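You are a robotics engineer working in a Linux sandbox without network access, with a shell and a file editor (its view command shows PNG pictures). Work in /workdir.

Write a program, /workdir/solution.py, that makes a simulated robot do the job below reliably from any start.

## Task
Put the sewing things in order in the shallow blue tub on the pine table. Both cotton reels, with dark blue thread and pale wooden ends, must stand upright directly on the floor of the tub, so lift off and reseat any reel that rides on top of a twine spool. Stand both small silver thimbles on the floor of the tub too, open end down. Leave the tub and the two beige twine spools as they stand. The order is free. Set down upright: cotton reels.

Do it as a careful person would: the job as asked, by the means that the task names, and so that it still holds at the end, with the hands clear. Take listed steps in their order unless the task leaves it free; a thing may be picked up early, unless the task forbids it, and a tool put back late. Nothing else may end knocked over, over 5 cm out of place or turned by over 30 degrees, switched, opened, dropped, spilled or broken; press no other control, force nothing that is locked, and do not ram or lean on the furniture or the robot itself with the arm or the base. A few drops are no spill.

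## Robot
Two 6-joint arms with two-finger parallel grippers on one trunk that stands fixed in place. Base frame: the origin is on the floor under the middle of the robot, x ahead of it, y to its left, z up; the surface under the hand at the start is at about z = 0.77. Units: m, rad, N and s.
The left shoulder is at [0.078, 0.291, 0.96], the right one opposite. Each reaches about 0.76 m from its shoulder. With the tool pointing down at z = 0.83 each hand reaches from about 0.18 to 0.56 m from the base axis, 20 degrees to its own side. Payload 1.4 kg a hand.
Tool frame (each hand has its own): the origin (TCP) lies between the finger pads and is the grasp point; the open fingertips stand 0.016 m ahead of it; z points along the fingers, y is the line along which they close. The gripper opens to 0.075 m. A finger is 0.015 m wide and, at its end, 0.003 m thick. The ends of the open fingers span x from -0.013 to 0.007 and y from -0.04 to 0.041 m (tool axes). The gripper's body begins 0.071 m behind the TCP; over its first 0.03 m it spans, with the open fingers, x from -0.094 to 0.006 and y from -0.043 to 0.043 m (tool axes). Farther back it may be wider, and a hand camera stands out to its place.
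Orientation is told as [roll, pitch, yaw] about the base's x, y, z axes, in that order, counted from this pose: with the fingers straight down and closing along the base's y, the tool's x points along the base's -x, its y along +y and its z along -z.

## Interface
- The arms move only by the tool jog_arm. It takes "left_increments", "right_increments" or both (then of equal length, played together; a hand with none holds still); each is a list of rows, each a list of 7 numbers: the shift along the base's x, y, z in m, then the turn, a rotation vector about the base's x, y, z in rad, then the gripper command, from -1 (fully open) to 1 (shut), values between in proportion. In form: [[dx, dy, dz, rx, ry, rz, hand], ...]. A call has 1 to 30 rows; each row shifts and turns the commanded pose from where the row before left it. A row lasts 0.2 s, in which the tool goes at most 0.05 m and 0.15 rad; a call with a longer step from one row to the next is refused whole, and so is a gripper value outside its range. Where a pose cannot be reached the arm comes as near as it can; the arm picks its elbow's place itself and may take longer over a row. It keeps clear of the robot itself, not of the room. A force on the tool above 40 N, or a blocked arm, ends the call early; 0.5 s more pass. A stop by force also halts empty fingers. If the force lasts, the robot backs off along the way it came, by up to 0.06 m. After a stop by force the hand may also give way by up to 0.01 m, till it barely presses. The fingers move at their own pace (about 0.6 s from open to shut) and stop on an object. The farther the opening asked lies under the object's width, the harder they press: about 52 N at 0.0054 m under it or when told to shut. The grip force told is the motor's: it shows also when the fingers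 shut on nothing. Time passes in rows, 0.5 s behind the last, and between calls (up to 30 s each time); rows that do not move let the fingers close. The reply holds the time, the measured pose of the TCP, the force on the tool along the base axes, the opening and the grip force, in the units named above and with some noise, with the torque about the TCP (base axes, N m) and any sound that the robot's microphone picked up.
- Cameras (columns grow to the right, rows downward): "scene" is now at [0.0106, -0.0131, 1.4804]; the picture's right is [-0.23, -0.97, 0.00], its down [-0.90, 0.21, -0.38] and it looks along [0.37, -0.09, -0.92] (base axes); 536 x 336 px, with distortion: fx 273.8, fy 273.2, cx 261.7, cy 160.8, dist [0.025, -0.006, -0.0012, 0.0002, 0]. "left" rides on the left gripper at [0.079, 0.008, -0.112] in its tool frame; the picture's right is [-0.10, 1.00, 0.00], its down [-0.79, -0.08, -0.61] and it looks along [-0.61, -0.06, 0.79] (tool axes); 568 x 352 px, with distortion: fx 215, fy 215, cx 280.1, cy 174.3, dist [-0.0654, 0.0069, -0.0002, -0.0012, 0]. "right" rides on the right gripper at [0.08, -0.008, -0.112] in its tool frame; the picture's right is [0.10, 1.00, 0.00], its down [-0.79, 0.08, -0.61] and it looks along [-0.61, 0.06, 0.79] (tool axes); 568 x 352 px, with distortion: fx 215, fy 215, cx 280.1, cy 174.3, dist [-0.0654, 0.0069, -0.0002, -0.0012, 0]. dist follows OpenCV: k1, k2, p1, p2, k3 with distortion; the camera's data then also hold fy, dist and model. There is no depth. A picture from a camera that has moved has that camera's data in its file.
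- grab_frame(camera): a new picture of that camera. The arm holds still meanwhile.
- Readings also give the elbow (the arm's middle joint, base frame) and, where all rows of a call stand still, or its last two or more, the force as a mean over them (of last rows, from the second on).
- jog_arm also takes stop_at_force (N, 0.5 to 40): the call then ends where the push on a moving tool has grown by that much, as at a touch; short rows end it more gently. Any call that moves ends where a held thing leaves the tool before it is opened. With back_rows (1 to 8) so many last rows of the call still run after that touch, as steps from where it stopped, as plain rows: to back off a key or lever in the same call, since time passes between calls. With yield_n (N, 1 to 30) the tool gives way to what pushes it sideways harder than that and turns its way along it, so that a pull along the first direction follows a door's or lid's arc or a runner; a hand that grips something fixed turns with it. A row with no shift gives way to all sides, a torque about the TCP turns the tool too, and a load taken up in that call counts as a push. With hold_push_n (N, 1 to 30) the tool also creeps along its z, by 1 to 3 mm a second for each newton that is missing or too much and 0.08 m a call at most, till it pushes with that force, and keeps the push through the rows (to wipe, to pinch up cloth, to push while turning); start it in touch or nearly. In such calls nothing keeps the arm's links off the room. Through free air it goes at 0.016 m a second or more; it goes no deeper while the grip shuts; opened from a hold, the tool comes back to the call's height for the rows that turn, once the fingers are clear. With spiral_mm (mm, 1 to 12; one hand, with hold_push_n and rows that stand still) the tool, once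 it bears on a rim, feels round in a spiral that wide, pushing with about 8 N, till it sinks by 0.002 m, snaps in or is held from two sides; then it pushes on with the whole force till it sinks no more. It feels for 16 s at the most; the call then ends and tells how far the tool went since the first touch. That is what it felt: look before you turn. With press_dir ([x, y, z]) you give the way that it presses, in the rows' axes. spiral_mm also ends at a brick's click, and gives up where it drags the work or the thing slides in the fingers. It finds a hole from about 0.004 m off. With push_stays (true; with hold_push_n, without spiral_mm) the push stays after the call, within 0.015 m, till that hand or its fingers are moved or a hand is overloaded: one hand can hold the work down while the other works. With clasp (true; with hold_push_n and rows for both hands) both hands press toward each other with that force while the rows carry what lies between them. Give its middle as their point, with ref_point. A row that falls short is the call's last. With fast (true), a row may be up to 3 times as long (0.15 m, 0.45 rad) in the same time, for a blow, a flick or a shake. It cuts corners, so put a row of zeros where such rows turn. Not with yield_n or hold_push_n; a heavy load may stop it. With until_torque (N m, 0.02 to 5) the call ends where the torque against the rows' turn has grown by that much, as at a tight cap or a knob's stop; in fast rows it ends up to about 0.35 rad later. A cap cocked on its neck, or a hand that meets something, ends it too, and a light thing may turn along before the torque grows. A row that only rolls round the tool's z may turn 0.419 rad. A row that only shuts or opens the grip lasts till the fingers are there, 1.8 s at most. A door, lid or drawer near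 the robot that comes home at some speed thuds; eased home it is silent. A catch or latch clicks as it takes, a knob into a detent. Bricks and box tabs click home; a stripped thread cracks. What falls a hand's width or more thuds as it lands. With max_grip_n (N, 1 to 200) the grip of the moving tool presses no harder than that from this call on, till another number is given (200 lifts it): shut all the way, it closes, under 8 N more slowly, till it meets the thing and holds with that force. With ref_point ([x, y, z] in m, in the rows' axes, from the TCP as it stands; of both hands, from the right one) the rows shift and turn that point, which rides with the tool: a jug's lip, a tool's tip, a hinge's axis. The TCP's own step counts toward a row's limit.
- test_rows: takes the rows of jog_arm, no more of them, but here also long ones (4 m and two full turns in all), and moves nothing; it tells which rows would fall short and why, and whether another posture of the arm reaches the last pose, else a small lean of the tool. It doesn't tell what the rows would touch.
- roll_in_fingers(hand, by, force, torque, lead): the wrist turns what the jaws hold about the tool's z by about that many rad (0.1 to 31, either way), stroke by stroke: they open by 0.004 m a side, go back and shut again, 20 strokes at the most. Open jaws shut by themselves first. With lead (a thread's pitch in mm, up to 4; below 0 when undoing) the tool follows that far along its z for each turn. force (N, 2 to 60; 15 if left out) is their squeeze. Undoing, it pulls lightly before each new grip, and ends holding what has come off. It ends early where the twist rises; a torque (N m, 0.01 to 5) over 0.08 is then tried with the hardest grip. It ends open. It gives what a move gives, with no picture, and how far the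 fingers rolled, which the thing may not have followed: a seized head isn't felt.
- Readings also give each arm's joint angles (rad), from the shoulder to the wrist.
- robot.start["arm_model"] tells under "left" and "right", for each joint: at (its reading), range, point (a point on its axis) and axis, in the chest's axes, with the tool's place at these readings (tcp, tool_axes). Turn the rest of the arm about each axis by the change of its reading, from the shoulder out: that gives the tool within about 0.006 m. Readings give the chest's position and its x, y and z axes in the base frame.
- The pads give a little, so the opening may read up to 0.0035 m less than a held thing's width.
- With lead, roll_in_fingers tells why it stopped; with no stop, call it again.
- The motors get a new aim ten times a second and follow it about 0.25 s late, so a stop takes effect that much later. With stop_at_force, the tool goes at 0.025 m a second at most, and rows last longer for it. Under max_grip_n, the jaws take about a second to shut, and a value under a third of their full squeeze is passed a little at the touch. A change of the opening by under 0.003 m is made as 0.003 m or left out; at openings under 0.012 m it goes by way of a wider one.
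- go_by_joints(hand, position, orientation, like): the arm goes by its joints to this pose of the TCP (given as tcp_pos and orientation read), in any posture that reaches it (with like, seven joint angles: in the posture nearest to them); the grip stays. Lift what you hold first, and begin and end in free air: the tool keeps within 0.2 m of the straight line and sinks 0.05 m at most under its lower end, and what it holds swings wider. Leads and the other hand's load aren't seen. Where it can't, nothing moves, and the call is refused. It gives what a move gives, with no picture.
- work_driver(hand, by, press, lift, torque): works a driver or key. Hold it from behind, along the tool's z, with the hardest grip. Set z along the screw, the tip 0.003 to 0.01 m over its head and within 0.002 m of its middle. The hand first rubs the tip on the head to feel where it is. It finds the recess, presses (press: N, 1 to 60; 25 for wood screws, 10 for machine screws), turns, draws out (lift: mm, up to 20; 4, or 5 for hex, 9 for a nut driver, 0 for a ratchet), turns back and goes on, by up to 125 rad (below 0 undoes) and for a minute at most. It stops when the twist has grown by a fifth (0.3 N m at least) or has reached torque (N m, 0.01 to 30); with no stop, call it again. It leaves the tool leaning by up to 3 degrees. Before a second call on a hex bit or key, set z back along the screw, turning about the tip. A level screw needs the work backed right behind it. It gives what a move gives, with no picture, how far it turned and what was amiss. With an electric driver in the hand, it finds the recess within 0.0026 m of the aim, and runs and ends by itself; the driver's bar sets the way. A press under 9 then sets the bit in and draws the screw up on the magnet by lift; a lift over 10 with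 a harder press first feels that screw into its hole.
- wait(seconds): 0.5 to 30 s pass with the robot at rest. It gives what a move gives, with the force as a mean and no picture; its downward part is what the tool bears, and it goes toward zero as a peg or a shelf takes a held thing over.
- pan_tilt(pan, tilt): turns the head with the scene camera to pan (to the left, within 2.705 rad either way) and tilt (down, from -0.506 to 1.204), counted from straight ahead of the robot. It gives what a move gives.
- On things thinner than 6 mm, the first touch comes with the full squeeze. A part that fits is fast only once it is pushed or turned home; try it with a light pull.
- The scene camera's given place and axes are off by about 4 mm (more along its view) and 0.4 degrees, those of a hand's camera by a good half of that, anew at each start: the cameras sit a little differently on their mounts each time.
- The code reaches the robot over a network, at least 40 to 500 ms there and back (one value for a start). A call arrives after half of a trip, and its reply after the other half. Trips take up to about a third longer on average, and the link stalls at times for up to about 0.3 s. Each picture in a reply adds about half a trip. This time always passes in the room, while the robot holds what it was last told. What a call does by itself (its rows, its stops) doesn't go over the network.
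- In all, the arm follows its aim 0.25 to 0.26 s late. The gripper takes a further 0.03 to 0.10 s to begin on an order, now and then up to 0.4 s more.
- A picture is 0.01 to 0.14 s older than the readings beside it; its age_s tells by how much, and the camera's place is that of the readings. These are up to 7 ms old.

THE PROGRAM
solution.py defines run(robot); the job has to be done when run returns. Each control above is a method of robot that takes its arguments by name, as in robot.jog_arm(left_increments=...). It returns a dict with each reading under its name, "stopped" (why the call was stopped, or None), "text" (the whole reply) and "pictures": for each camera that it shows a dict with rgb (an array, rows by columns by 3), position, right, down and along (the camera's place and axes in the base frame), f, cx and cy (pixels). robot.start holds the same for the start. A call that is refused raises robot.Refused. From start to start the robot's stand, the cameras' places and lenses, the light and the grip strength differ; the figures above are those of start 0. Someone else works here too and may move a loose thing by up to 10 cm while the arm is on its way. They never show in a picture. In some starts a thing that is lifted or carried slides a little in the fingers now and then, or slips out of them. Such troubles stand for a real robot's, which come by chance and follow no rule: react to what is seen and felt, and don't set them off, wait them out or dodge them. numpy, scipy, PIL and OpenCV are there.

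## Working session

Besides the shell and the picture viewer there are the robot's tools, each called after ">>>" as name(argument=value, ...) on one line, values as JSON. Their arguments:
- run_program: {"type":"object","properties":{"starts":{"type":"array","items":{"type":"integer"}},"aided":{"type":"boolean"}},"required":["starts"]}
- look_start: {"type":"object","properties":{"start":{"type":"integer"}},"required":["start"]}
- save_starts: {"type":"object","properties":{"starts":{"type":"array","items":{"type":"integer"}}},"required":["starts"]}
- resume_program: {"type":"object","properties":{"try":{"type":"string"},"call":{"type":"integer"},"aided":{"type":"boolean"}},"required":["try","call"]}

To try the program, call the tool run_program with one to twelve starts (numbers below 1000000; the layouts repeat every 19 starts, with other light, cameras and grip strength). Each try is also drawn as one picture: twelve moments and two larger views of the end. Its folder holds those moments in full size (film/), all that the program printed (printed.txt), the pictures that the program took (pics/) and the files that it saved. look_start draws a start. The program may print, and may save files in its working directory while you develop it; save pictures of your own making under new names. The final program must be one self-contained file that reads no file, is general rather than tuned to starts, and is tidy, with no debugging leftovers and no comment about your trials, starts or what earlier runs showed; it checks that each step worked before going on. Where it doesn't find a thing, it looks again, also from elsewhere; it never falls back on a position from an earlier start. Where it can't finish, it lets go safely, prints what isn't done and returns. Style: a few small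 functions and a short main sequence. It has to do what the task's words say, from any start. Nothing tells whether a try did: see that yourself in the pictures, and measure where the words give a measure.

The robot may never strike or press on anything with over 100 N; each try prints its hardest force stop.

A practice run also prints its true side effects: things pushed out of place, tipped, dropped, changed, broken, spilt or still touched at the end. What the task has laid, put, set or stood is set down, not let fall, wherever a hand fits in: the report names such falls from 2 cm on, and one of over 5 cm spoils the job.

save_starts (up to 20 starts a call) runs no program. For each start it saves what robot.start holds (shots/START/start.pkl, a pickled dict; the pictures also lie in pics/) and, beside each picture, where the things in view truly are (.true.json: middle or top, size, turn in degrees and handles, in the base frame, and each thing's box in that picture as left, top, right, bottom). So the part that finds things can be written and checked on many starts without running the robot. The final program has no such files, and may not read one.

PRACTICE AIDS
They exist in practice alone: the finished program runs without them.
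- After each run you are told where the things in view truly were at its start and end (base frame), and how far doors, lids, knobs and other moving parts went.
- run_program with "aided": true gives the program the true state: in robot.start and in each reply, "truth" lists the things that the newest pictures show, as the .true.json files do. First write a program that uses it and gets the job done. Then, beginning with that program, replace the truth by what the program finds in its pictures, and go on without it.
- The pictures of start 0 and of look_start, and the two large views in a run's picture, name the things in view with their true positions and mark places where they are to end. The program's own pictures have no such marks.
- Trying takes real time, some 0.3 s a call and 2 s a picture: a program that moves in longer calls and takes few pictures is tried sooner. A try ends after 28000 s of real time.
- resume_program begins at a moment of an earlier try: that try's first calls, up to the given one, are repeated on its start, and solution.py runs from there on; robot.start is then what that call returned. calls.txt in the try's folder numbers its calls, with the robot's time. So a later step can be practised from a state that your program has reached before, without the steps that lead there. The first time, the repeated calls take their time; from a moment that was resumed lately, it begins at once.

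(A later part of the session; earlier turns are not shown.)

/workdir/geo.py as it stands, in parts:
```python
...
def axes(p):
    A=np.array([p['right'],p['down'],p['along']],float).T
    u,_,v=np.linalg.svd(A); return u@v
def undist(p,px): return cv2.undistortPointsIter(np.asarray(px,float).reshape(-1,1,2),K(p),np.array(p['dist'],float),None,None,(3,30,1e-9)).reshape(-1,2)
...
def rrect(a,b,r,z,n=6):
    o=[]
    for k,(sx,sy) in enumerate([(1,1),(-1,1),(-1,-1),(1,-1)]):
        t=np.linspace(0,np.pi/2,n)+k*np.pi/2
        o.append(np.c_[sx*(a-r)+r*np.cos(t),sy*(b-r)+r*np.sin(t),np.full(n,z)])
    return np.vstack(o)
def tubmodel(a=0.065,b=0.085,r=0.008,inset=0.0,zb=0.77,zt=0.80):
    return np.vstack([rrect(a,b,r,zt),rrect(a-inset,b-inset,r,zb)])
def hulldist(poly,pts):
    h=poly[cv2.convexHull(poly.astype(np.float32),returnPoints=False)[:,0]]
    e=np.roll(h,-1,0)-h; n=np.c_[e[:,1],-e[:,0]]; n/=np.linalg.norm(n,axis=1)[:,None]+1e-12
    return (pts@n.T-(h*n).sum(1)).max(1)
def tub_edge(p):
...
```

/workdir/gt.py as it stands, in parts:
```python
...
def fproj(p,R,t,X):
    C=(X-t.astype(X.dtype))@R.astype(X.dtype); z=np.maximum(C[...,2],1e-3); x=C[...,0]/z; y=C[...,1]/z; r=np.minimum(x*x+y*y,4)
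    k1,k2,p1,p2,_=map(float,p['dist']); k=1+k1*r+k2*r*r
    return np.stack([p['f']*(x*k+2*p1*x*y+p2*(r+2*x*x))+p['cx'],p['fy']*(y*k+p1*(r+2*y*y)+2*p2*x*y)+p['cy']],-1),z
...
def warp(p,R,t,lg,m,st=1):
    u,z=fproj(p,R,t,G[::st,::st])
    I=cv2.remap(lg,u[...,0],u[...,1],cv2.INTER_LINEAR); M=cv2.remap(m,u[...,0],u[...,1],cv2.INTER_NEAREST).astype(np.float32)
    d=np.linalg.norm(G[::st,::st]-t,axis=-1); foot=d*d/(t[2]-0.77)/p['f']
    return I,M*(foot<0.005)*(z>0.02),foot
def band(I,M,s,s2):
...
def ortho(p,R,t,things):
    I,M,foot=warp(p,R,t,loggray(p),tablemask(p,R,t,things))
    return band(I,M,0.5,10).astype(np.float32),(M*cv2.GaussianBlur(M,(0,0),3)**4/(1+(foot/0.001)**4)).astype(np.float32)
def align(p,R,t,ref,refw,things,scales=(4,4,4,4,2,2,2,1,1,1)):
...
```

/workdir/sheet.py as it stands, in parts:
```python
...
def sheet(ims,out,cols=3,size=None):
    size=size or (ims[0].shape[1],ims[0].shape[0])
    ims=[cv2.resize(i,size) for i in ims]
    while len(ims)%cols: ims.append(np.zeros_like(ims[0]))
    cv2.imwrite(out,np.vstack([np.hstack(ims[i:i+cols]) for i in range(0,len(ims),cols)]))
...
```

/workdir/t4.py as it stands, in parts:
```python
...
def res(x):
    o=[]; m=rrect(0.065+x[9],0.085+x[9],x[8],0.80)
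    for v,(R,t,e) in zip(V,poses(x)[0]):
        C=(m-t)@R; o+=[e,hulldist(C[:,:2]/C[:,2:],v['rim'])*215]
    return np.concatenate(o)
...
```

```bash
cd /workdir; sed -i 's/m=rrect(0.065+x\[9\],0.085+x\[9\],x\[8\],0.80)/m=rrect(0.065,0.085,x[8],0.80+x[9])/' t4.py; python3 t4.py | cut -c1-75 | sed -n '1,17p;24,31p;37,44p'; cat > t5.py <<'E'
from gt import *; from sheet import sheet
V,ref,SW=pickle.load(open('gt1.pkl','rb'))
def get(h,tag,run): return [v for v in V if v['hand']==h and v['tag']==tag and run in v['run']][0]
def draw(v,c,rad,rings):
    p=v['p']; u,z=fproj(p,v['R'],v['t'],np.array([c],float)); u=u[0]; w=rad*215/z[0]; k=420/(2*w)
    A=np.array([[k,0,280-k*u[0]],[0,k,210-k*u[1]]]); im=cv2.warpAffine(p['rgb'][...,::-1].copy(),A,(560,420),flags=cv2.INTER_CUBIC)
    for r in rings:
        for q in fproj(p,v['R'],v['t'],r)[0]@A[:,:2].T+A[:,2]: cv2.circle(im,tuple(q.round().astype(int)),1,(0,255,0),-1)
    return im
def ring(c,r,z): a=np.linspace(0,6.28,40); return np.c_[c[0]+r*np.cos(a),c[1]+r*np.sin(a),np.full(40,z)]
th=lambda c:[ring(c,0.0095,0.77),ring(c,0.007,0.789),ring(c,0.001,0.792)]
rl=lambda c,z:[ring(c,0.0145,z),ring(c,0.0145,z+0.032),ring(c,0.012,z+0.003)]
tb=[rrect(0.065,0.085,0.009,0.8,12),rrect(0.065,0.085,0.009,0.77,12)]
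a,b=[-0.06,0.16,0.781],[0.04,0.16,0.781]
ims=[draw(get('left','place','004'),a,0.02,th(a)),draw(get('left','th','004'),b,0.02,th(b)),draw(get('right','b','004'),b,0.02,th(b)),
draw(get('right','stack','004'),[-0.032,-0.052,0.81],0.045,rl([-0.032,-0.052],0.81)+[ring([-0.032,-0.052],0.015,0.774)]),draw(get('right','reel','002'),[-0.08,-0.16,0.786],0.03,rl([-0.08,-0.16],0.77)),draw(get('right','reel','004'),[-0.126,-0.179,0.786],0.03,rl([-0.126,-0.179],0.77)),
draw(get('left','place','004'),[-0.06,0.08,0.785],0.03,tb),draw(get('right','stack','004'),[-0.06,-0.08,0.785],0.03,tb),draw(get('right','stack','004'),[-0.06,0.08,0.785],0.03,tb)]
sheet(ims,'view/a.png',3)
E
python3 t5.py
```

```text
[-6.71  2.59  1.48 -1.82 -6.2   0.21  2.32 -0.87  9.2  -0.98] 0.01626605175
[[ 0.99  0.    0.  ]
 [-0.    0.99  0.  ]
 [ 0.   -0.    1.  ]]
right  hi       mm [-1.45  2.82  2.01] deg [-4.46 -1.92 -0.73] hand [-4.48 
right  stack    mm [-0.08  0.71 -0.15] deg [-4.4  -1.74 -0.48] hand [-4.41 
right  mid      mm [-2.05 -1.7  -6.01] deg [-4.7  -1.18 -0.6 ] hand [-4.73 
right  mid90    mm [ 0.12 -0.24 -2.35] deg [-4.09 -1.93 -0.65] hand [-4.21 
right  reel_hi  mm [-5.16  1.3   7.29] deg [-4.16 -1.5  -0.96] hand [-4.3  
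right  reel     mm [-3.8  -0.18  4.68] deg [-4.06 -1.17 -0.85] hand [-4.07 
left   th_hi    mm [ 1.89  4.63 -8.72] deg [ 2.85  0.62 -3.55] hand [ 2.8  
left   th       mm [ 2.62  3.27 -6.23] deg [ 3.17  0.95 -3.57] hand [ 3.13 
left   th2      mm [-0.76  0.46 -4.4 ] deg [ 2.95  1.18 -3.91] hand [ 2.98 
left   th3      mm [ 2.41 -3.21 -4.91] deg [ 3.07  0.9  -3.27] hand [-0.85 
left   th4      mm [ 3.15  4.3  -2.01] deg [ 3.48 -0.45 -3.87] hand [ 0.38 
right  a        mm [-5.75  2.1   2.78] deg [-1.66 -2.72  1.53] hand [-2.09 
right  back01   mm [-4.62  0.89  0.78] deg [-1.51 -2.58  1.47] hand [-2.03 
right  c        mm [-2.36  0.1  -1.11] deg [-1.29 -2.39  1.55] hand [-1.8  
right  stack    mm [-5.1   2.21  1.75] deg [-1.38 -2.6   1.37] hand [-1.9  
right  reel_hi  mm [-9.78  0.91  5.52] deg [-1.58 -2.7   0.82] hand [-1.99 
right  reel     mm [-8.63 -0.13  5.17] deg [-1.35 -2.55  0.81] hand [-1.71 
right  reel0    mm [-8.03 -0.49  4.23] deg [-1.35 -2.18  0.78] hand [-0.97 
left   a        mm [-5.93  3.13 -3.11] deg [ 0.7  -2.61 -2.19] hand [ 1.11 
left   back01   mm [-5.18  2.82 -4.09] deg [ 0.78 -2.49 -2.36] hand [ 1.15 
left   back0-1  mm [-7.51  1.44 -3.32] deg [ 0.71 -2.73 -2.47] hand [ 1.09 
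left   c        mm [-3.53 -0.36 -4.43] deg [ 1.09 -2.3  -2.44] hand [ 1.23 
left   place    mm [-3.52 -1.21 -3.27] deg [ 1.27 -2.06 -2.27] hand [ 1.21 
left   th_hi    mm [-2.63 -4.19 -6.39] deg [ 1.25 -1.6  -1.75] hand [ 0.99 
left   th       mm [-1.13 -3.65 -4.71] deg [ 1.38 -1.58 -1.57] hand [ 1.11 
left   th0      mm [-1.51 -2.34 -4.14] deg [ 1.22 -1.44 -1.66] hand [ 0.56 
left   th_hi    mm [ 0.68 -3.19 -7.61] deg [ 1.15 -2.1  -1.43] hand [ 1.22 
left   th       mm [ 1.08 -3.77 -5.43] deg [ 1.34 -1.91 -1.44] hand [ 1.3  
left   th0      mm [ 1.   -3.11 -4.63] deg [ 1.24 -1.82 -1.72] hand [ 0.55 
```

View /workdir/view/a.png

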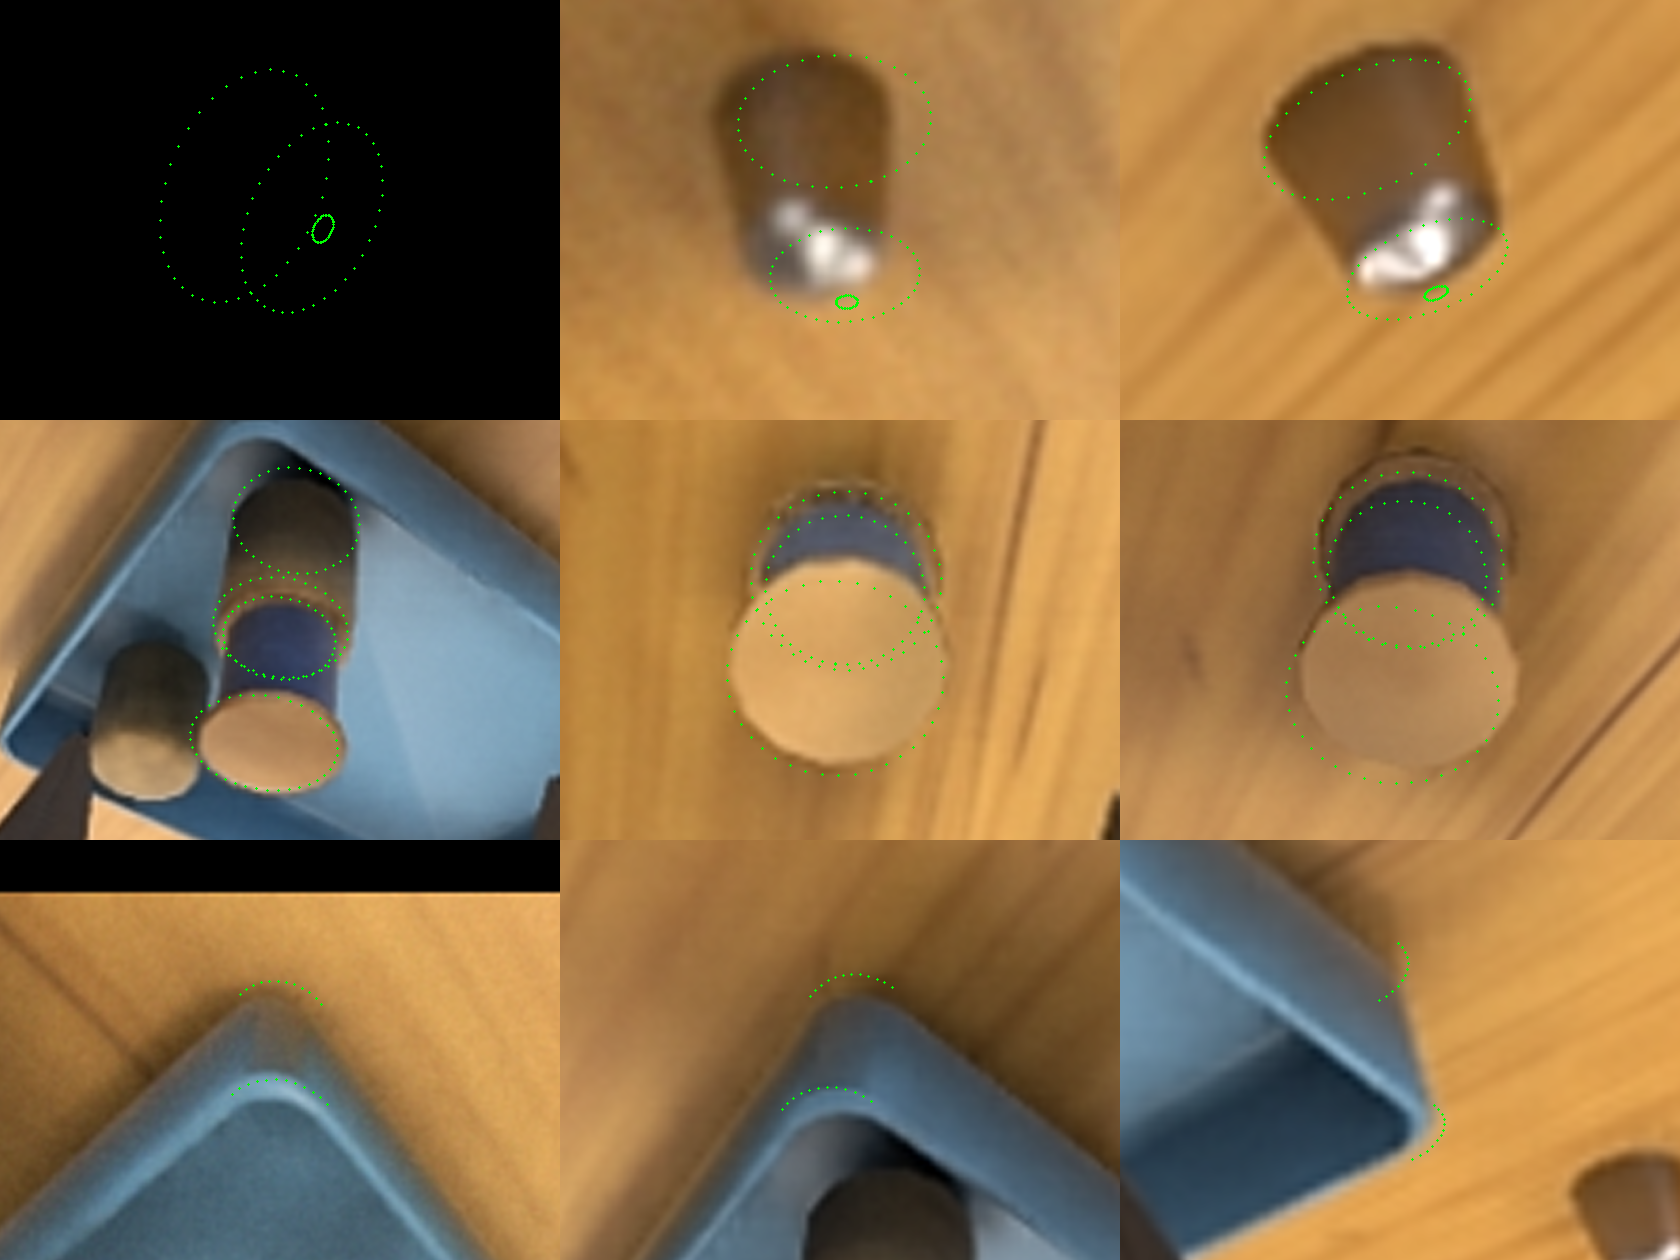

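```bash
cd /workdir; sed -i 's/M\*(foot<0.005)/M*(foot<(0.005 if t[2]<1.3 else 0.01))/' gt.py; cat > t6.py <<'E'
from gt import *; import json
np.set_printoptions(suppress=True,precision=2,linewidth=160)
V,ref,SW=pickle.load(open(__import__('sys').argv[1],'rb'))
E=[]
for s in range(19):
    st=pickle.load(open(f'shots/{s}/start.pkl','rb')); p=st['pictures']['scene']
    T=sum([json.load(open(f'shots/{s}/pics/000_{c}.true.json'))['things'] for c in ('scene','left','right')],[])
    tub=np.array([*[t for t in T if 'top' in t][0]['top'][:2],0])
    things=[[-0.06,0.16,0.781],[0.04,0.16,0.781],[-0.08,-0.16,0.786],[-0.032,-0.052,0.826]]
    R0=axes(p); t0=p['position']-tub
    R,t,c=align(p,R0,t0,ref,SW*(SW>0.05),things,scales=(8,8,8,6,6,4,4,4,3,3,3))
    # error as seen on the table: similarity + where the tub lands
    P=np.array([[0,0,.77],[0.1,0,.77],[-0.1,0,.77],[0,.1,.77],[0,-.1,.77]]); d=(P-t)@R@R0.T; Q=t0+d*((0.77-t0[2])/d[:,2:])
    e=np.r_[Q[0,:2]*1000,(Q[1]-Q[2]-[0.2,0,0])[:2]*500,(Q[3]-Q[4]-[0,0.2,0])[:2]*500]; E.append(e)
    print(s,round(c,2),(t-t0)*1000,np.degrees(Rot.from_matrix(R@R0.T).as_rotvec()),e)
print(np.mean(E,0),np.std(E,0))
E
python3 t6.py gt1.pkl
```

```text
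0 0.89 [-19.31  43.03 -27.03] [-3.51 -1.99 -0.45] [ 3.43  3.86 -0.32  0.63  3.21  2.25]
1 0.8 [-22.98  41.92 -13.66] [-3.56 -1.77 -0.32] [ 1.47  4.   -1.73  0.63  2.99 -0.13]
2 0.82 [-16.82  38.75 -17.91] [-2.42 -1.73 -0.9 ] [-2.78 -1.3  -1.78  1.66  1.35  0.14]
3 0.83 [-21.86  43.77 -22.72] [-3.32 -2.57 -0.05] [-8.64 -2.   -2.32  0.19  3.37  0.23]
4 0.86 [-31.43  34.32 -25.77] [-2.81 -2.39 -0.98] [ 6.75  7.81 -1.76  1.68  1.52  1.03]
5 0.84 [-11.48  42.09 -17.16] [-3.48 -1.79 -0.6 ] [-7.94  4.75 -1.09  1.07  2.35  0.62]
6 0.83 [ -8.42  41.17 -31.6 ] [-2.83 -1.17 -1.24] [9.06 2.59 1.28 2.36 1.43 2.43]
7 0.84 [ -9.86  41.32 -28.71] [-3.34 -1.89 -0.31] [-5.14  1.42 -0.22  0.68  3.1   1.62]
8 0.85 [-18.01  37.56 -29.35] [-2.48 -2.24 -0.73] [-1.35 -1.24 -0.63  1.17  1.49  2.02]
9 0.85 [-17.5   44.32 -19.12] [-3.2  -1.71 -0.34] [-0.04 -2.46 -0.67  0.65  2.45  0.85]
10 0.86 [-18.86  28.98 -19.21] [-2.43 -1.17 -0.04] [ 9.26  0.88 -0.45  0.21  2.91  0.68]
11 0.86 [-17.52  40.26 -18.91] [-3.7  -1.71 -0.04] [-0.75  5.51 -1.23  0.16  3.96  0.46]
12 0.86 [-18.94  45.58 -13.71] [-3.69 -1.92 -0.25] [-4.55  1.65 -2.07  0.32  3.64  0.27]
13 0.87 [-24.77  37.33 -14.46] [-3.22 -1.94 -0.64] [ 1.29  7.03 -1.75  1.13  2.02  0.1 ]
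14 0.85 [-16.83  41.35 -21.14] [-3.23 -1.91 -0.16] [-4.28  0.4  -1.61  0.37  3.44  0.45]
15 0.86 [-26.18  45.03 -16.38] [-3.56 -1.84  0.03] [ 4.45 -0.89 -1.72 -0.04  3.9   0.26]
16 0.85 [-16.23  29.04 -28.07] [-2.81 -1.5   0.4 ] [ 7.45  1.02  0.02 -0.58  4.28  1.71]
17 0.85 [-12.56  38.08 -19.79] [-3.49 -1.33 -0.41] [ 2.08  7.88 -0.15  0.74  3.15  1.28]
18 0.87 [-10.29  35.84 -24.08] [-3.04 -1.75 -0.2 ] [-4.51  2.58 -0.5   0.38  3.05  1.42]
[ 0.28  2.29 -0.98  0.71  2.82  0.93] [5.33 3.17 0.89 0.67 0.89 0.76]
```

```bash
cd /workdir; cat > t7.py <<'E'
from gt import *; import json
np.set_printoptions(suppress=True,precision=2,linewidth=160)
SV=[]
for s in range(19):
    st=pickle.load(open(f'shots/{s}/start.pkl','rb')); p=st['pictures']['scene']
    T=sum([json.load(open(f'shots/{s}/pics/000_{c}.true.json'))['things'] for c in ('scene','left','right')],[])
    tub=np.array([*[t for t in T if 'top' in t][0]['top'][:2],0])
    things=[[-0.06,0.16,0.781],[0.04,0.16,0.781],[-0.08,-0.16,0.786],[-0.032,-0.052,0.826]]
    # pose from the true boxes of the things
    R0=axes(p); t0=p['position']-tub; B=[t for t in json.load(open(f'shots/{s}/pics/000_scene.true.json'))['things'] if 'box' in t]
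    SV.append(dict(p=p,R=R0,t=t0,R0=R0,t0=t0,things=things))
def build(VV):
    S=0;SW=0
    for v in VV: I,W=ortho(v['p'],v['R'],v['t'],v['things']); S=S+I*W; SW=SW+W
    return S/(SW+1e-6),SW*100
ref,SW=build(SV[4:5])
for it in range(4):
    for v in SV: v['R'],v['t'],v['c']=align(v['p'],v['R'],v['t'],ref,SW,v['things'],scales=(8,6,4,4,3,3,2,2))
    dt=np.mean([v['t']-v['t0'] for v in SV],0); dr=np.mean([Rot.from_matrix(v['R']@v['R0'].T).as_rotvec() for v in SV],0)
    print(dt*1000,np.degrees(dr),np.std([v['t']-v['t0'] for v in SV],0)*1000,np.mean([v['c'] for v in SV]))
    for v in SV: v['t']=v['t']-dt; v['R']=Rot.from_rotvec(-dr).as_matrix()@v['R']
    ref,SW=build(SV)
pickle.dump((SV,ref,SW),open('gts.pkl','wb'))
V,ref1,_=pickle.load(open('gt1.pkl','rb'))
for v in V:
    v['R'],v['t'],v['c']=align(v['p'],v['R'],v['t'],ref,SW,v['things'],scales=(6,4,4,4,3,3,2,2,2,2))
    D=v['R']@axes(v['p']).T; tcp=v['t']+v['tub']+D@(v['tcp']-v['p']['position'])
    print('%-6s %-8s'%(v['hand'],v['tag']),round(v['c'],2),'mm',(tcp-v['tcp'])*1000,'deg',np.degrees(Rot.from_matrix(D).as_rotvec()))
ref2,SW2=build(V); pickle.dump((V,ref2,SW2/100),open('gt2.pkl','wb'))
f=lambda r:np.clip(128+r*600,0,255).astype(np.uint8)
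cv2.imwrite('view/a.png',np.vstack([np.hstack([f(ref),f(ref1)]),np.hstack([f(ref2),f(ref2-ref)])]))
E
python3 t7.py | sed -n '1,17p;24,31p;37,44p'
```

```text
[5.6  4.1  4.62] [-0.08  0.22  0.17] [4.67 2.48 5.28] 0.920665010587255
[ 1.39 -0.13  0.55] [0.01 0.08 0.  ] [4.52 2.48 5.28] 0.9360600892885084
[1.32 0.02 0.48] [-0.    0.07 -0.  ] [4.5  2.46 5.29] 0.9361413680383999
[1.32 0.04 0.48] [-0.    0.07 -0.  ] [4.49 2.46 5.29] 0.9361417679024172
right  hi       0.94 mm [ 5.38  0.48 -1.61] deg [-2.81 -0.47  0.17]
right  stack    0.95 mm [ 5.02 -0.72 -1.58] deg [-2.95 -0.43  0.27]
right  mid      0.93 mm [ 2.86 -2.59 -6.99] deg [-3.34  0.04  0.04]
right  mid90    0.93 mm [ 4.75 -1.01 -3.34] deg [-2.74 -0.74 -0.03]
right  reel_hi  0.94 mm [2.96 1.16 0.92] deg [-2.68 -0.21  0.63]
right  reel     0.94 mm [2.9  0.39 0.09] deg [-2.84 -0.17  0.53]
left   th_hi    0.95 mm [3.88 8.07 1.22] deg [ 4.15  1.98 -4.16]
left   th       0.93 mm [4.06 7.92 1.4 ] deg [ 4.2   2.02 -4.11]
left   th2      0.93 mm [1.97 4.15 1.19] deg [ 4.    2.04 -4.44]
left   th3      0.94 mm [9.16 3.37 1.82] deg [ 3.99  1.95 -4.26]
left   th4      0.94 mm [9.67 5.88 1.52] deg [ 4.65  0.86 -4.26]
right  a        0.95 mm [1.71 1.46 0.52] deg [-0.22 -1.66  2.1 ]
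right  back01   0.95 mm [ 0.84  0.63 -0.8 ] deg [-0.22 -1.51  2.22]
right  c        0.95 mm [ 1.28  0.46 -1.1 ] deg [-0.23 -1.48  2.2 ]
right  stack    0.96 mm [-0.4   2.34 -0.2 ] deg [-0.24 -1.6   2.48]
right  reel_hi  0.94 mm [-0.32  1.88  0.36] deg [-0.38 -1.65  2.46]
right  reel     0.94 mm [-0.21  1.85  1.04] deg [-0.4  -1.63  2.45]
right  reel0    0.92 mm [0.07 0.45 0.8 ] deg [-0.4  -1.28  2.33]
left   a        0.93 mm [-0.06  2.63 -0.09] deg [ 2.04 -1.33 -2.34]
left   back01   0.93 mm [-0.45  2.8  -0.96] deg [ 2.02 -1.34 -2.46]
left   back0-1  0.93 mm [-2.44  0.93 -0.03] deg [ 2.   -1.52 -2.56]
left   c        0.93 mm [-1.61  1.78 -0.67] deg [ 2.03 -1.39 -2.6 ]
left   place    0.92 mm [-1.98  1.71 -0.28] deg [ 2.05 -1.32 -2.49]
left   th_hi    0.94 mm [-2.13  1.45  1.08] deg [ 2.21 -0.76 -2.49]
left   th       0.93 mm [-1.38  2.62  1.5 ] deg [ 2.2  -0.86 -2.39]
left   th0      0.93 mm [-1.83  2.89  1.21] deg [ 2.01 -0.83 -2.34]
left   th_hi    0.93 mm [-0.39  4.36  1.47] deg [ 2.07 -1.09 -2.21]
left   th       0.9 mm [0.03 4.68 1.88] deg [ 2.07 -1.16 -2.2 ]
left   th0      0.9 mm [-0.83  3.3   1.99] deg [ 1.99 -0.94 -2.32]
```

View /workdir/view/a.png

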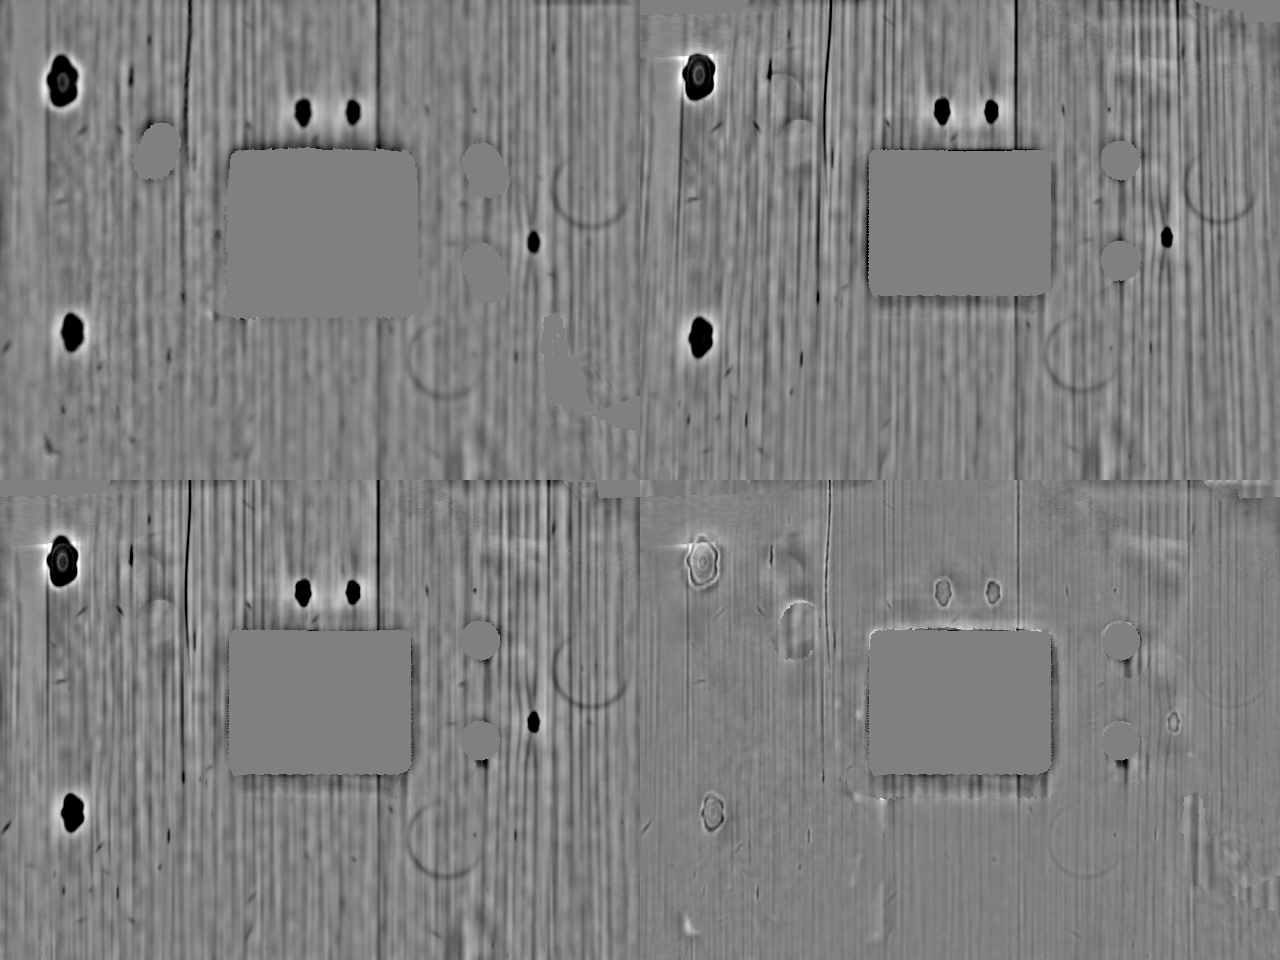

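```bash
cd /workdir; cat > t8.py <<'E'
from gt import *; import time
np.set_printoptions(suppress=True,precision=1,linewidth=160)
V,ref,SW=pickle.load(open('gt2.pkl','rb'))
for f in ('runs/002_start0/log.pkl','runs/004_start2/log.pkl'):
    p=[r for t,r in pickle.load(open(f,'rb')) if t=='scene'][0]['pictures']['scene']
    VV=[v for v in V if v['run']==f]; tub=VV[0]['tub']; things=[[-0.06,0.16,0.781],[0.04,0.16,0.781],[-0.08,-0.16,0.786],[-0.032,-0.052,0.826]]
    I,W=ortho(p,axes(p),p['position']-tub,things); E=[]
    for v in VV:
        t0=time.time()
        R,t,c=align(v['p'],axes(v['p']),v['p']['position']-tub,I,W*100,v['things'],scales=(12,12,12,8,8,8,6,4,4,4,3,3,2,2,2,2))
        tc=lambda R,t:t+R@axes(v['p']).T@(v['tcp']-v['p']['position'])
        print(v['hand'],v['tag'],round(c,2),(tc(R,t)-tc(v['R'],v['t']))*1000,np.degrees(Rot.from_matrix(R@v['R'].T).as_rotvec()),round(time.time()-t0,1))
# tub shape
D=[]
for v in V:
    pts=tub_edge(v['p']); u=undist(v['p'],pts); m=tubmodel(); C=(m-v['t'])@v['R']; top=(C[:,:2]/C[:,2:])
    d=hulldist(top,u)*215; dt=hulldist(top[:len(m)//2],u)*215
    v['rim']=u[(abs(d)<6)&(abs(d-dt)<1e-6)]; v['all']=u[abs(d)<8]
def res(x,key):
    m=np.vstack([rrect(x[0],x[1],x[2],x[3])]+([rrect(x[0]-x[7],x[1]-x[7],x[2],0.77)] if key=='all' else []))@Rot.from_euler('z',x[6]).as_matrix().T+[x[4],x[5],0]
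    return np.concatenate([hulldist((lambda C:C[:,:2]/C[:,2:])((m-v['t'])@v['R']),v[key])*215 for v in V])
for key in('rim','all'):
    r=least_squares(res,[0.065,0.085,0.009,0.8,0,0,0,0],args=(key,),loss='cauchy',f_scale=0.5,x_scale=0.001); print(key,r.x*1000,np.median(abs(r.fun)))
E
python3 t8.py;  sed -i 's/gt1.pkl/gt2.pkl/' t5.py; python3 t5.py
```

```text
right hi 0.95 [-1.1 -0.5  3. ] [ 0.1  0.  -0. ] 0.3
right stack 0.96 [-1.1 -0.   2.8] [ 0.1  0.  -0. ] 0.3
right mid 0.76 [-2.7 -1.7 11. ] [ 1.7  0.4 -0.1] 0.3
right mid90 0.94 [-1.1  0.3  2.7] [ 0.1  0.  -0. ] 0.3
right reel_hi 0.94 [-1.9 -1.6  2.5] [ 0.1  0.  -0. ] 0.3
right reel 0.94 [-1.9 -1.1  2.1] [0.1 0.  0. ] 0.2
left th_hi 0.25 [ 25.7 -21.4 -23.9] [-3.2  4.   3.2] 0.2
left th 0.34 [ 23.9  -3.4 -23.5] [-12.    0.7   4.7] 0.2
left th2 0.43 [  6.4  15.3 -10.7] [-6.6  6.9  5.1] 0.2
left th3 0.47 [2.5 6.2 1.7] [-4.7  1.   2.7] 0.3
left th4 0.71 [ 9.8 13.  -1.3] [-6.3  2.8 -0.9] 0.2
right a 0.82 [-3.8 -4.6 -0.8] [-0.1  0.1 -0. ] 0.3
right back01 0.83 [-3.7 -4.6 -0.6] [-0.1  0.1 -0. ] 0.2
right back0-1 0.82 [-3.6 -4.6 -0.6] [-0.1  0.1 -0. ] 0.3
right back11 0.83 [-3.5 -4.5 -0.6] [-0.1  0.1 -0. ] 0.3
right back1-1 0.82 [-3.6 -4.6 -0.6] [-0.1  0.1 -0. ] 0.3
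right back21 0.82 [-3.5 -4.7 -0.6] [-0.1  0.1 -0. ] 0.3
right back2-1 0.82 [-3.7 -4.6 -0.6] [-0.1  0.1 -0. ] 0.3
right b 0.84 [-3.5 -5.  -0.7] [-0.1  0.1 -0. ] 0.2
right c 0.86 [-3.5 -4.8 -0.5] [-0.1  0.1  0. ] 0.3
right stack 0.88 [-2.9 -4.6 -0.5] [-0.   0.1 -0. ] 0.2
right reel_hi 0.84 [-1.2 -4.5 -0.9] [ 0.1  0.  -0.1] 0.2
right reel 0.69 [11.  -3.6 -4.9] [ 0.9 -0.1 -0.7] 0.2
right reel0 0.56 [ 1.2 -4.5 -9.1] [ 2.6 -5.3 -2.2] 0.2
left a 0.83 [-3.2 -5.4 -1.3] [-0.1  0.   0. ] 0.2
left back01 0.84 [-3.2 -5.4 -1.1] [-0.1 -0.  -0. ] 0.3
left back0-1 0.84 [-3.2 -5.4 -1.2] [-0.1 -0.   0. ] 0.3
left back11 0.84 [-3.4 -5.3 -1.2] [-0.1 -0.   0. ] 0.3
left back1-1 0.85 [-3.4 -5.3 -1.2] [-0.1 -0.   0. ] 0.2
left back21 0.84 [-3.1 -5.3 -1.2] [-0.1  0.  -0. ] 0.2
left back2-1 0.85 [-3.4 -5.3 -1.2] [-0.1 -0.  -0. ] 0.2
left b 0.85 [-3.1 -5.1 -0.8] [-0.1  0.  -0. ] 0.2
left c 0.85 [-3.1 -5.5 -1. ] [-0.1 -0.   0. ] 0.3
left place 0.81 [-2.5 -5.8 -1. ] [-0.1 -0.   0.1] 0.2
left th_hi 0.87 [-3.7 -6.1 -1.2] [-0.1  0.1 -0.1] 0.2
left th 0.86 [-3.3 -6.  -1.1] [-0.1  0.  -0.1] 0.2
left th0 0.29 [-24.    9.6   5.1] [-9.9 -5.8  4.2] 0.2
left th_hi 0.85 [-1.9 -5.9 -1.3] [-0.1  0.1 -0.1] 0.2
left th 0.4 [-21.1  -3.7  -6.2] [ -2.4 -10.4  12.2] 0.2
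left th0 0.45 [-12.3 -31.3   5.9] [6.7 0.9 7.2] 0.2
rim [ 64.9  85.   10.2 799.4   1.5   2.3   0.9   0. ] 0.09823308791902768
all [ 65.1  85.1  10.5 799.3   1.4   2.3   1.1   2.7] 0.11649603250579305
```

View /workdir/view/a.png

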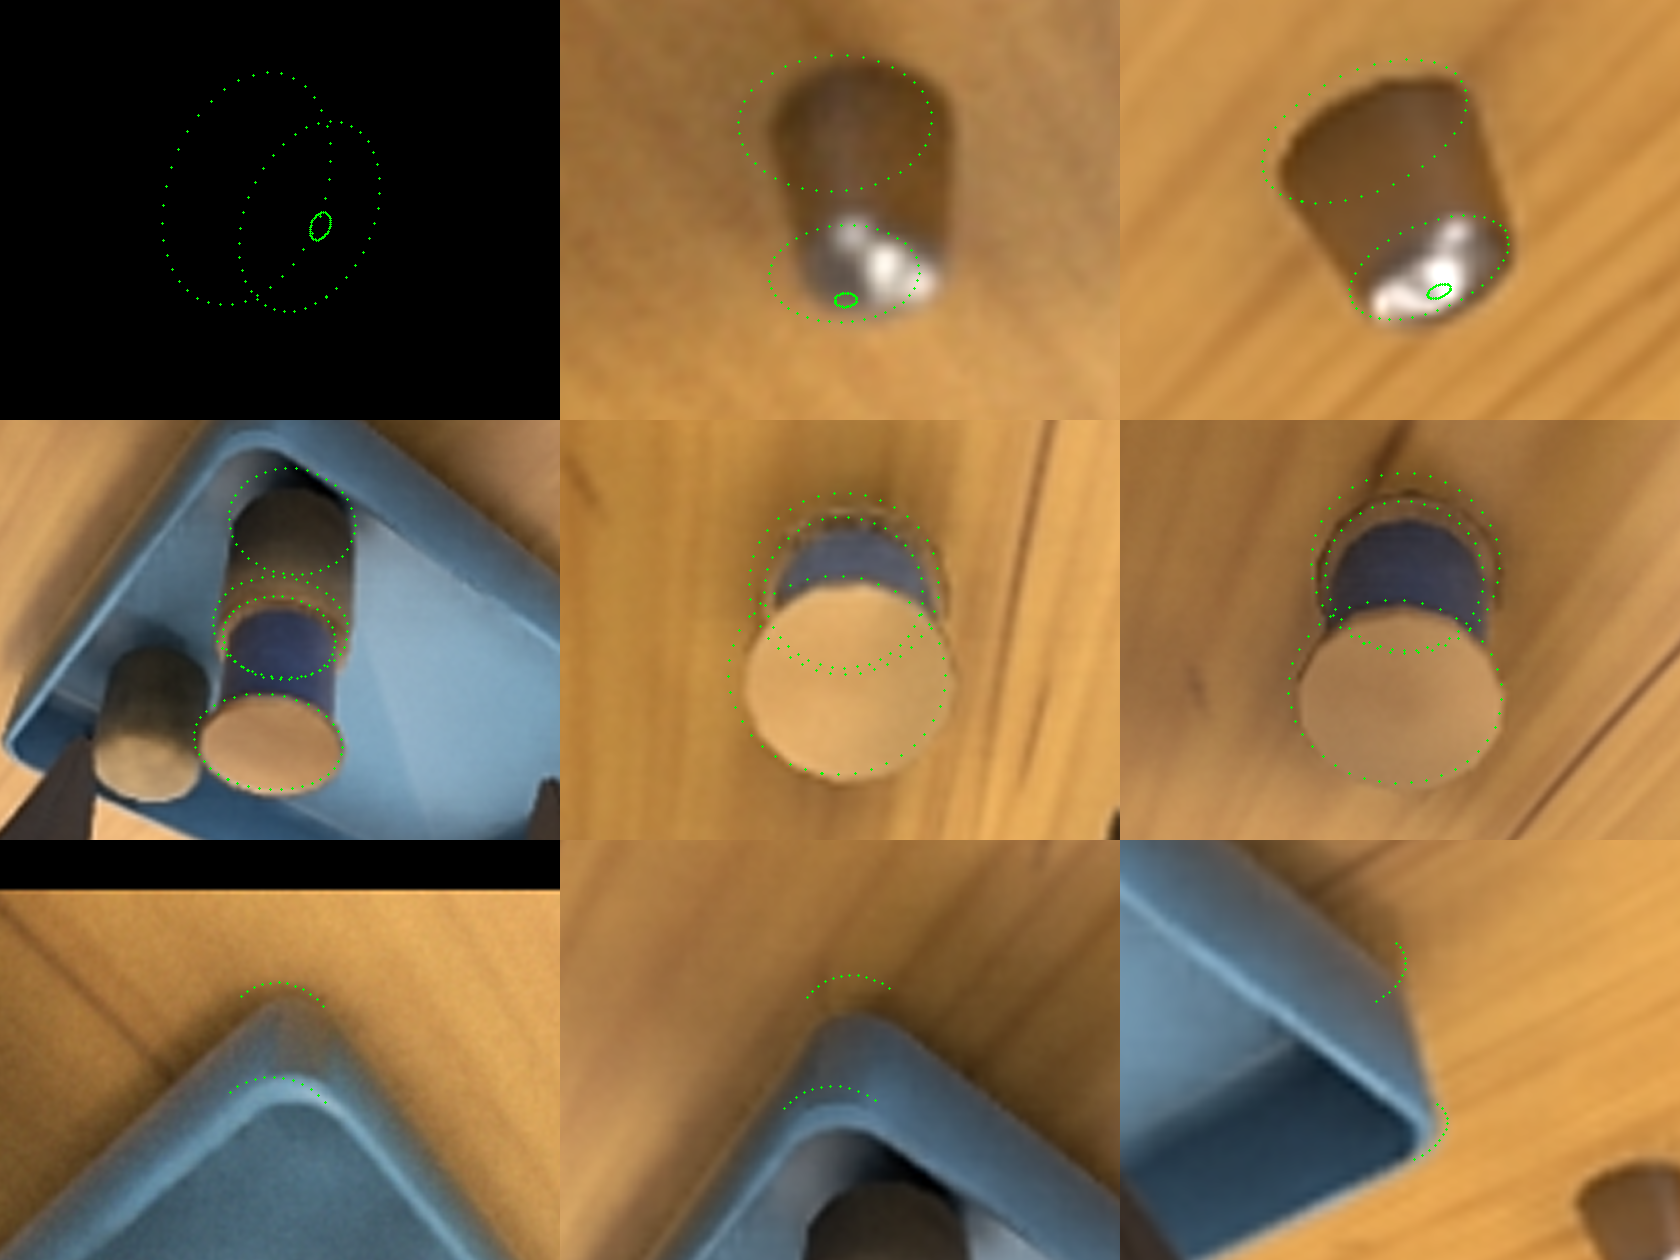

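```bash
cd /workdir; cat > t9.py <<'E'
from gt import *; import time
np.set_printoptions(suppress=True,precision=1,linewidth=160)
V,ref,SW=pickle.load(open('gt2.pkl','rb'))
S=0;SW=0
for v in V:
    D=Rot.from_euler('z',-0.001).as_matrix(); v['t']=D@(v['t']-[0.0015,0.0023,0]); v['R']=D@v['R']
    I,W=ortho(v['p'],v['R'],v['t'],v['things']); S=S+I*W; SW=SW+W
pickle.dump((V,S/(SW+1e-6),SW),open('gt3.pkl','wb'))
model=tubmodel(r=0.0104,inset=0.0027,zt=0.7993)
def fit2(p,pts,model,pivot,x0,sig):
    R0=axes(p); t0=np.array(p['position'],float); u=undist(p,pts)
    def pose(x):
        D=Rot.from_rotvec(x[3:]).as_matrix(); return D@R0, pivot+x[:3]+D@(t0-pivot)
    def res(x):
        R,t=pose(x); Xc=(model-t)@R
        return hulldist(Xc[:,:2]/Xc[:,2:],u)*p['f']
    x=x0.copy()
    for fs in (8,3,1,0.5):
        w=1/np.sqrt(1+(res(x)/fs)**2)/max(fs,1)
        r=least_squares(lambda x:np.r_[w*res(x),(x-x0)/sig],x,x_scale=[.001]*3+[.01]*3); x=r.x
    return x,pose(x),res(x),np.sqrt(np.diag(np.linalg.inv(r.jac.T@r.jac)))
last={}
for v in V:
    p=v['p']; k=(v['run'],v['hand']); pts=tub_edge(p)
    x,(R,t),e,sd=fit2(p,pts,model+v['tub'],v['tcp'],last.get(k,np.zeros(6)),np.repeat([0.003,0.01] if k in last else [0.006,0.08],3)); last[k]=x
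    tc=lambda R,t:t+R@axes(v['p']).T@(v['tcp']-v['p']['position'])
    print('%-6s %-8s'%(v['hand'],v['tag']),len(pts),(tc(R,t-v['tub'])-tc(v['R'],v['t']))*1000,np.degrees(Rot.from_matrix(R@v['R'].T).as_rotvec()),np.median(abs(e)).round(2),sd[:3]*1000)
E
python3 t9.py
```

```text
right  hi       145 [ 1.6 -0.3 -1.3] [0.3 0.1 0. ] 0.09 [1.7 1.8 1. ]
right  stack    190 [-0.4  0.1 -0.3] [ 0.  -0.2 -0.2] 0.09 [0.7 0.6 0.6]
right  mid      218 [ 0.4 -0.1 -0.4] [ 0.1 -0.  -0.1] 0.1 [0.5 0.5 0.4]
right  mid90    227 [ 0.7 -0.  -0.2] [ 0.   0.1 -0.1] 0.08 [0.5 0.5 0.3]
right  reel_hi  41 [ 1.9 -1.3 -4.5] [-0.  -0.4 -0.6] 0.25 [2.4 2.5 2.4]
right  reel     80 [ 0.6  1.6 -2.9] [ 0.3 -0.2 -0.3] 0.06 [1.6 1.9 1.9]
left   th_hi    56 [-0.9 -1.6 -0.4] [ 0.1 -0.1  0.2] 0.08 [2.2 3.2 4.7]
left   th       61 [-1.1 -0.5  0.2] [ 0.1 -0.1  0.1] 0.05 [0.8 1.8 1.7]
left   th2      159 [ 0.1 -0.5  0.2] [0.1 0.2 0. ] 0.07 [0.4 0.4 0.5]
left   th3      2 [-7.1  0.4 -0.5] [ 0.1  0.3 -0.2] 44.12 [3. 3. 3.]
left   th4      120 [ 1.  -0.6 -2.1] [-0.1  0.9  0. ] 0.04 [0.7 1.  1. ]
right  a        198 [ 2.3 -1.4 -0.8] [0.6 0.6 0.4] 0.07 [0.9 1.  0.4]
right  back01   236 [ 1.1 -0.3 -0.3] [0.2 0.3 0.2] 0.08 [0.6 0.4 0.3]
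right  back0-1  218 [ 0.3 -0.1  0.1] [0.  0.1 0.1] 0.1 [0.7 0.6 0.3]
right  back11   233 [ 0.4 -0.  -0.1] [0.  0.1 0.1] 0.06 [0.6 0.5 0.3]
right  back1-1  216 [ 1.1 -0.4 -0.4] [0.2 0.2 0.1] 0.07 [0.8 0.6 0.3]
right  back21   226 [ 0.8 -0.2 -0.3] [0.1 0.2 0.1] 0.07 [0.7 0.5 0.3]
right  back2-1  227 [ 0.9 -0.2 -0.3] [0.1 0.2 0.1] 0.06 [0.7 0.5 0.3]
right  b        199 [ 0.3 -0.4  0. ] [0.2 0.1 0.1] 0.04 [0.8 0.6 0.2]
right  c        197 [ 0.3  0.  -0.1] [ 0.1  0.1 -0. ] 0.06 [0.4 0.3 0.2]
right  stack    87 [ 0.5 -0.3  0. ] [0.1 0.2 0.1] 0.07 [1.2 1.7 0.9]
right  reel_hi  35 [ 0.8 -0.2 -0.6] [0.1 0.1 0.1] 0.13 [2.1 2.6 2. ]
right  reel     28 [ 0.7 -0.3 -0.8] [0.1 0.  0.2] 0.04 [2.1 2.7 1.9]
right  reel0    70 [ 1.2  0.7 -0.8] [-0.  -0.1  0.1] 0.07 [1.9 2.4 2. ]
left   a        157 [ 1.5  1.3 -1. ] [-0.6  0.3 -0.4] 0.08 [0.7 0.7 0.4]
left   back01   155 [ 0.2  0.3 -0.1] [-0.2  0.1 -0. ] 0.05 [0.9 0.5 0.5]
left   back0-1  145 [ 0.9  0.2 -0.2] [-0.1  0.2 -0.1] 0.06 [1.1 0.7 0.5]
left   back11   146 [ 0.3 -0.2 -0.1] [-0.   0.1 -0. ] 0.04 [1.  0.6 0.5]
left   back1-1  146 [ 0.1  0.  -0.1] [-0.1 -0.   0.1] 0.05 [1.  0.5 0.5]
left   back21   153 [ 0.2 -0.  -0.2] [-0.1  0.   0.1] 0.04 [1.  0.5 0.5]
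left   back2-1  146 [ 0.  -0.  -0.1] [-0.1 -0.   0.1] 0.05 [1.  0.6 0.5]
left   b        198 [-0.2  0.2  0.1] [-0.  -0.1 -0. ] 0.06 [0.4 0.4 0.1]
left   c        123 [-1.2  1.   1. ] [-0.   0.1  0. ] 0.1 [1.1 0.5 0.6]
left   place    81 [0.  0.1 0.1] [ 0.1  0.1 -0.1] 0.07 [1.1 0.6 0.6]
left   th_hi    30 [-0.5  0.4 -0.6] [-0.1 -0.2 -0. ] 0.05 [2.  2.5 2.1]
left   th       60 [-0.4  0.7 -0.1] [-0.  -0.1  0. ] 0.06 [1.8 2.1 1.4]
left   th0      82 [-0.4  0.4 -0.1] [ 0.  -0.1  0. ] 0.05 [2.  1.1 1.3]
left   th_hi    16 [-0.7 -0.8 -0.3] [-0.   0.1  0.1] 0.14 [2.2 2.7 2.2]
left   th       19 [-1.2 -1.2 -0.6] [-0.1  0.2  0. ] 0.1 [2.2 2.8 2.1]
left   th0      41 [-1.1  0.1 -0.2] [ 0.  -0.1  0.1] 0.1 [2.  2.5 1.9]
```

```bash
cd /workdir; python3 - <<'E'
from gt import *; from sheet import sheet
V,_,_=pickle.load(open('gt3.pkl','rb'))
ims=[]
for tag in ('th','th2','th4'):
    v=[v for v in V if v['hand']=='left' and v['tag']==tag and '002' in v['run']][0]; print(v['r']['left_finger_gap'])
    im=(255*(v['p']['rgb'][120:300,150:460,::-1]/255.)**0.6).astype(np.uint8); im=cv2.resize(im,None,fx=3,fy=3,interpolation=cv2.INTER_CUBIC)
    for x in range(160,460,20): cv2.line(im,((x-150)*3+1,0),((x-150)*3+1,8),(0,0,255)); cv2.putText(im,str(x),((x-150)*3-12,20),0,0.4,(0,0,255))
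    for y in range(140,300,20): cv2.line(im,(0,(y-120)*3+1),(8,(y-120)*3+1),(0,0,255)); cv2.putText(im,str(y),(10,(y-120)*3+5),0,0.4,(0,0,255))
    ims.append(im)
sheet(ims,'view/a.png',2)
E
```

```text
0.0751
0.0381
0.0
```

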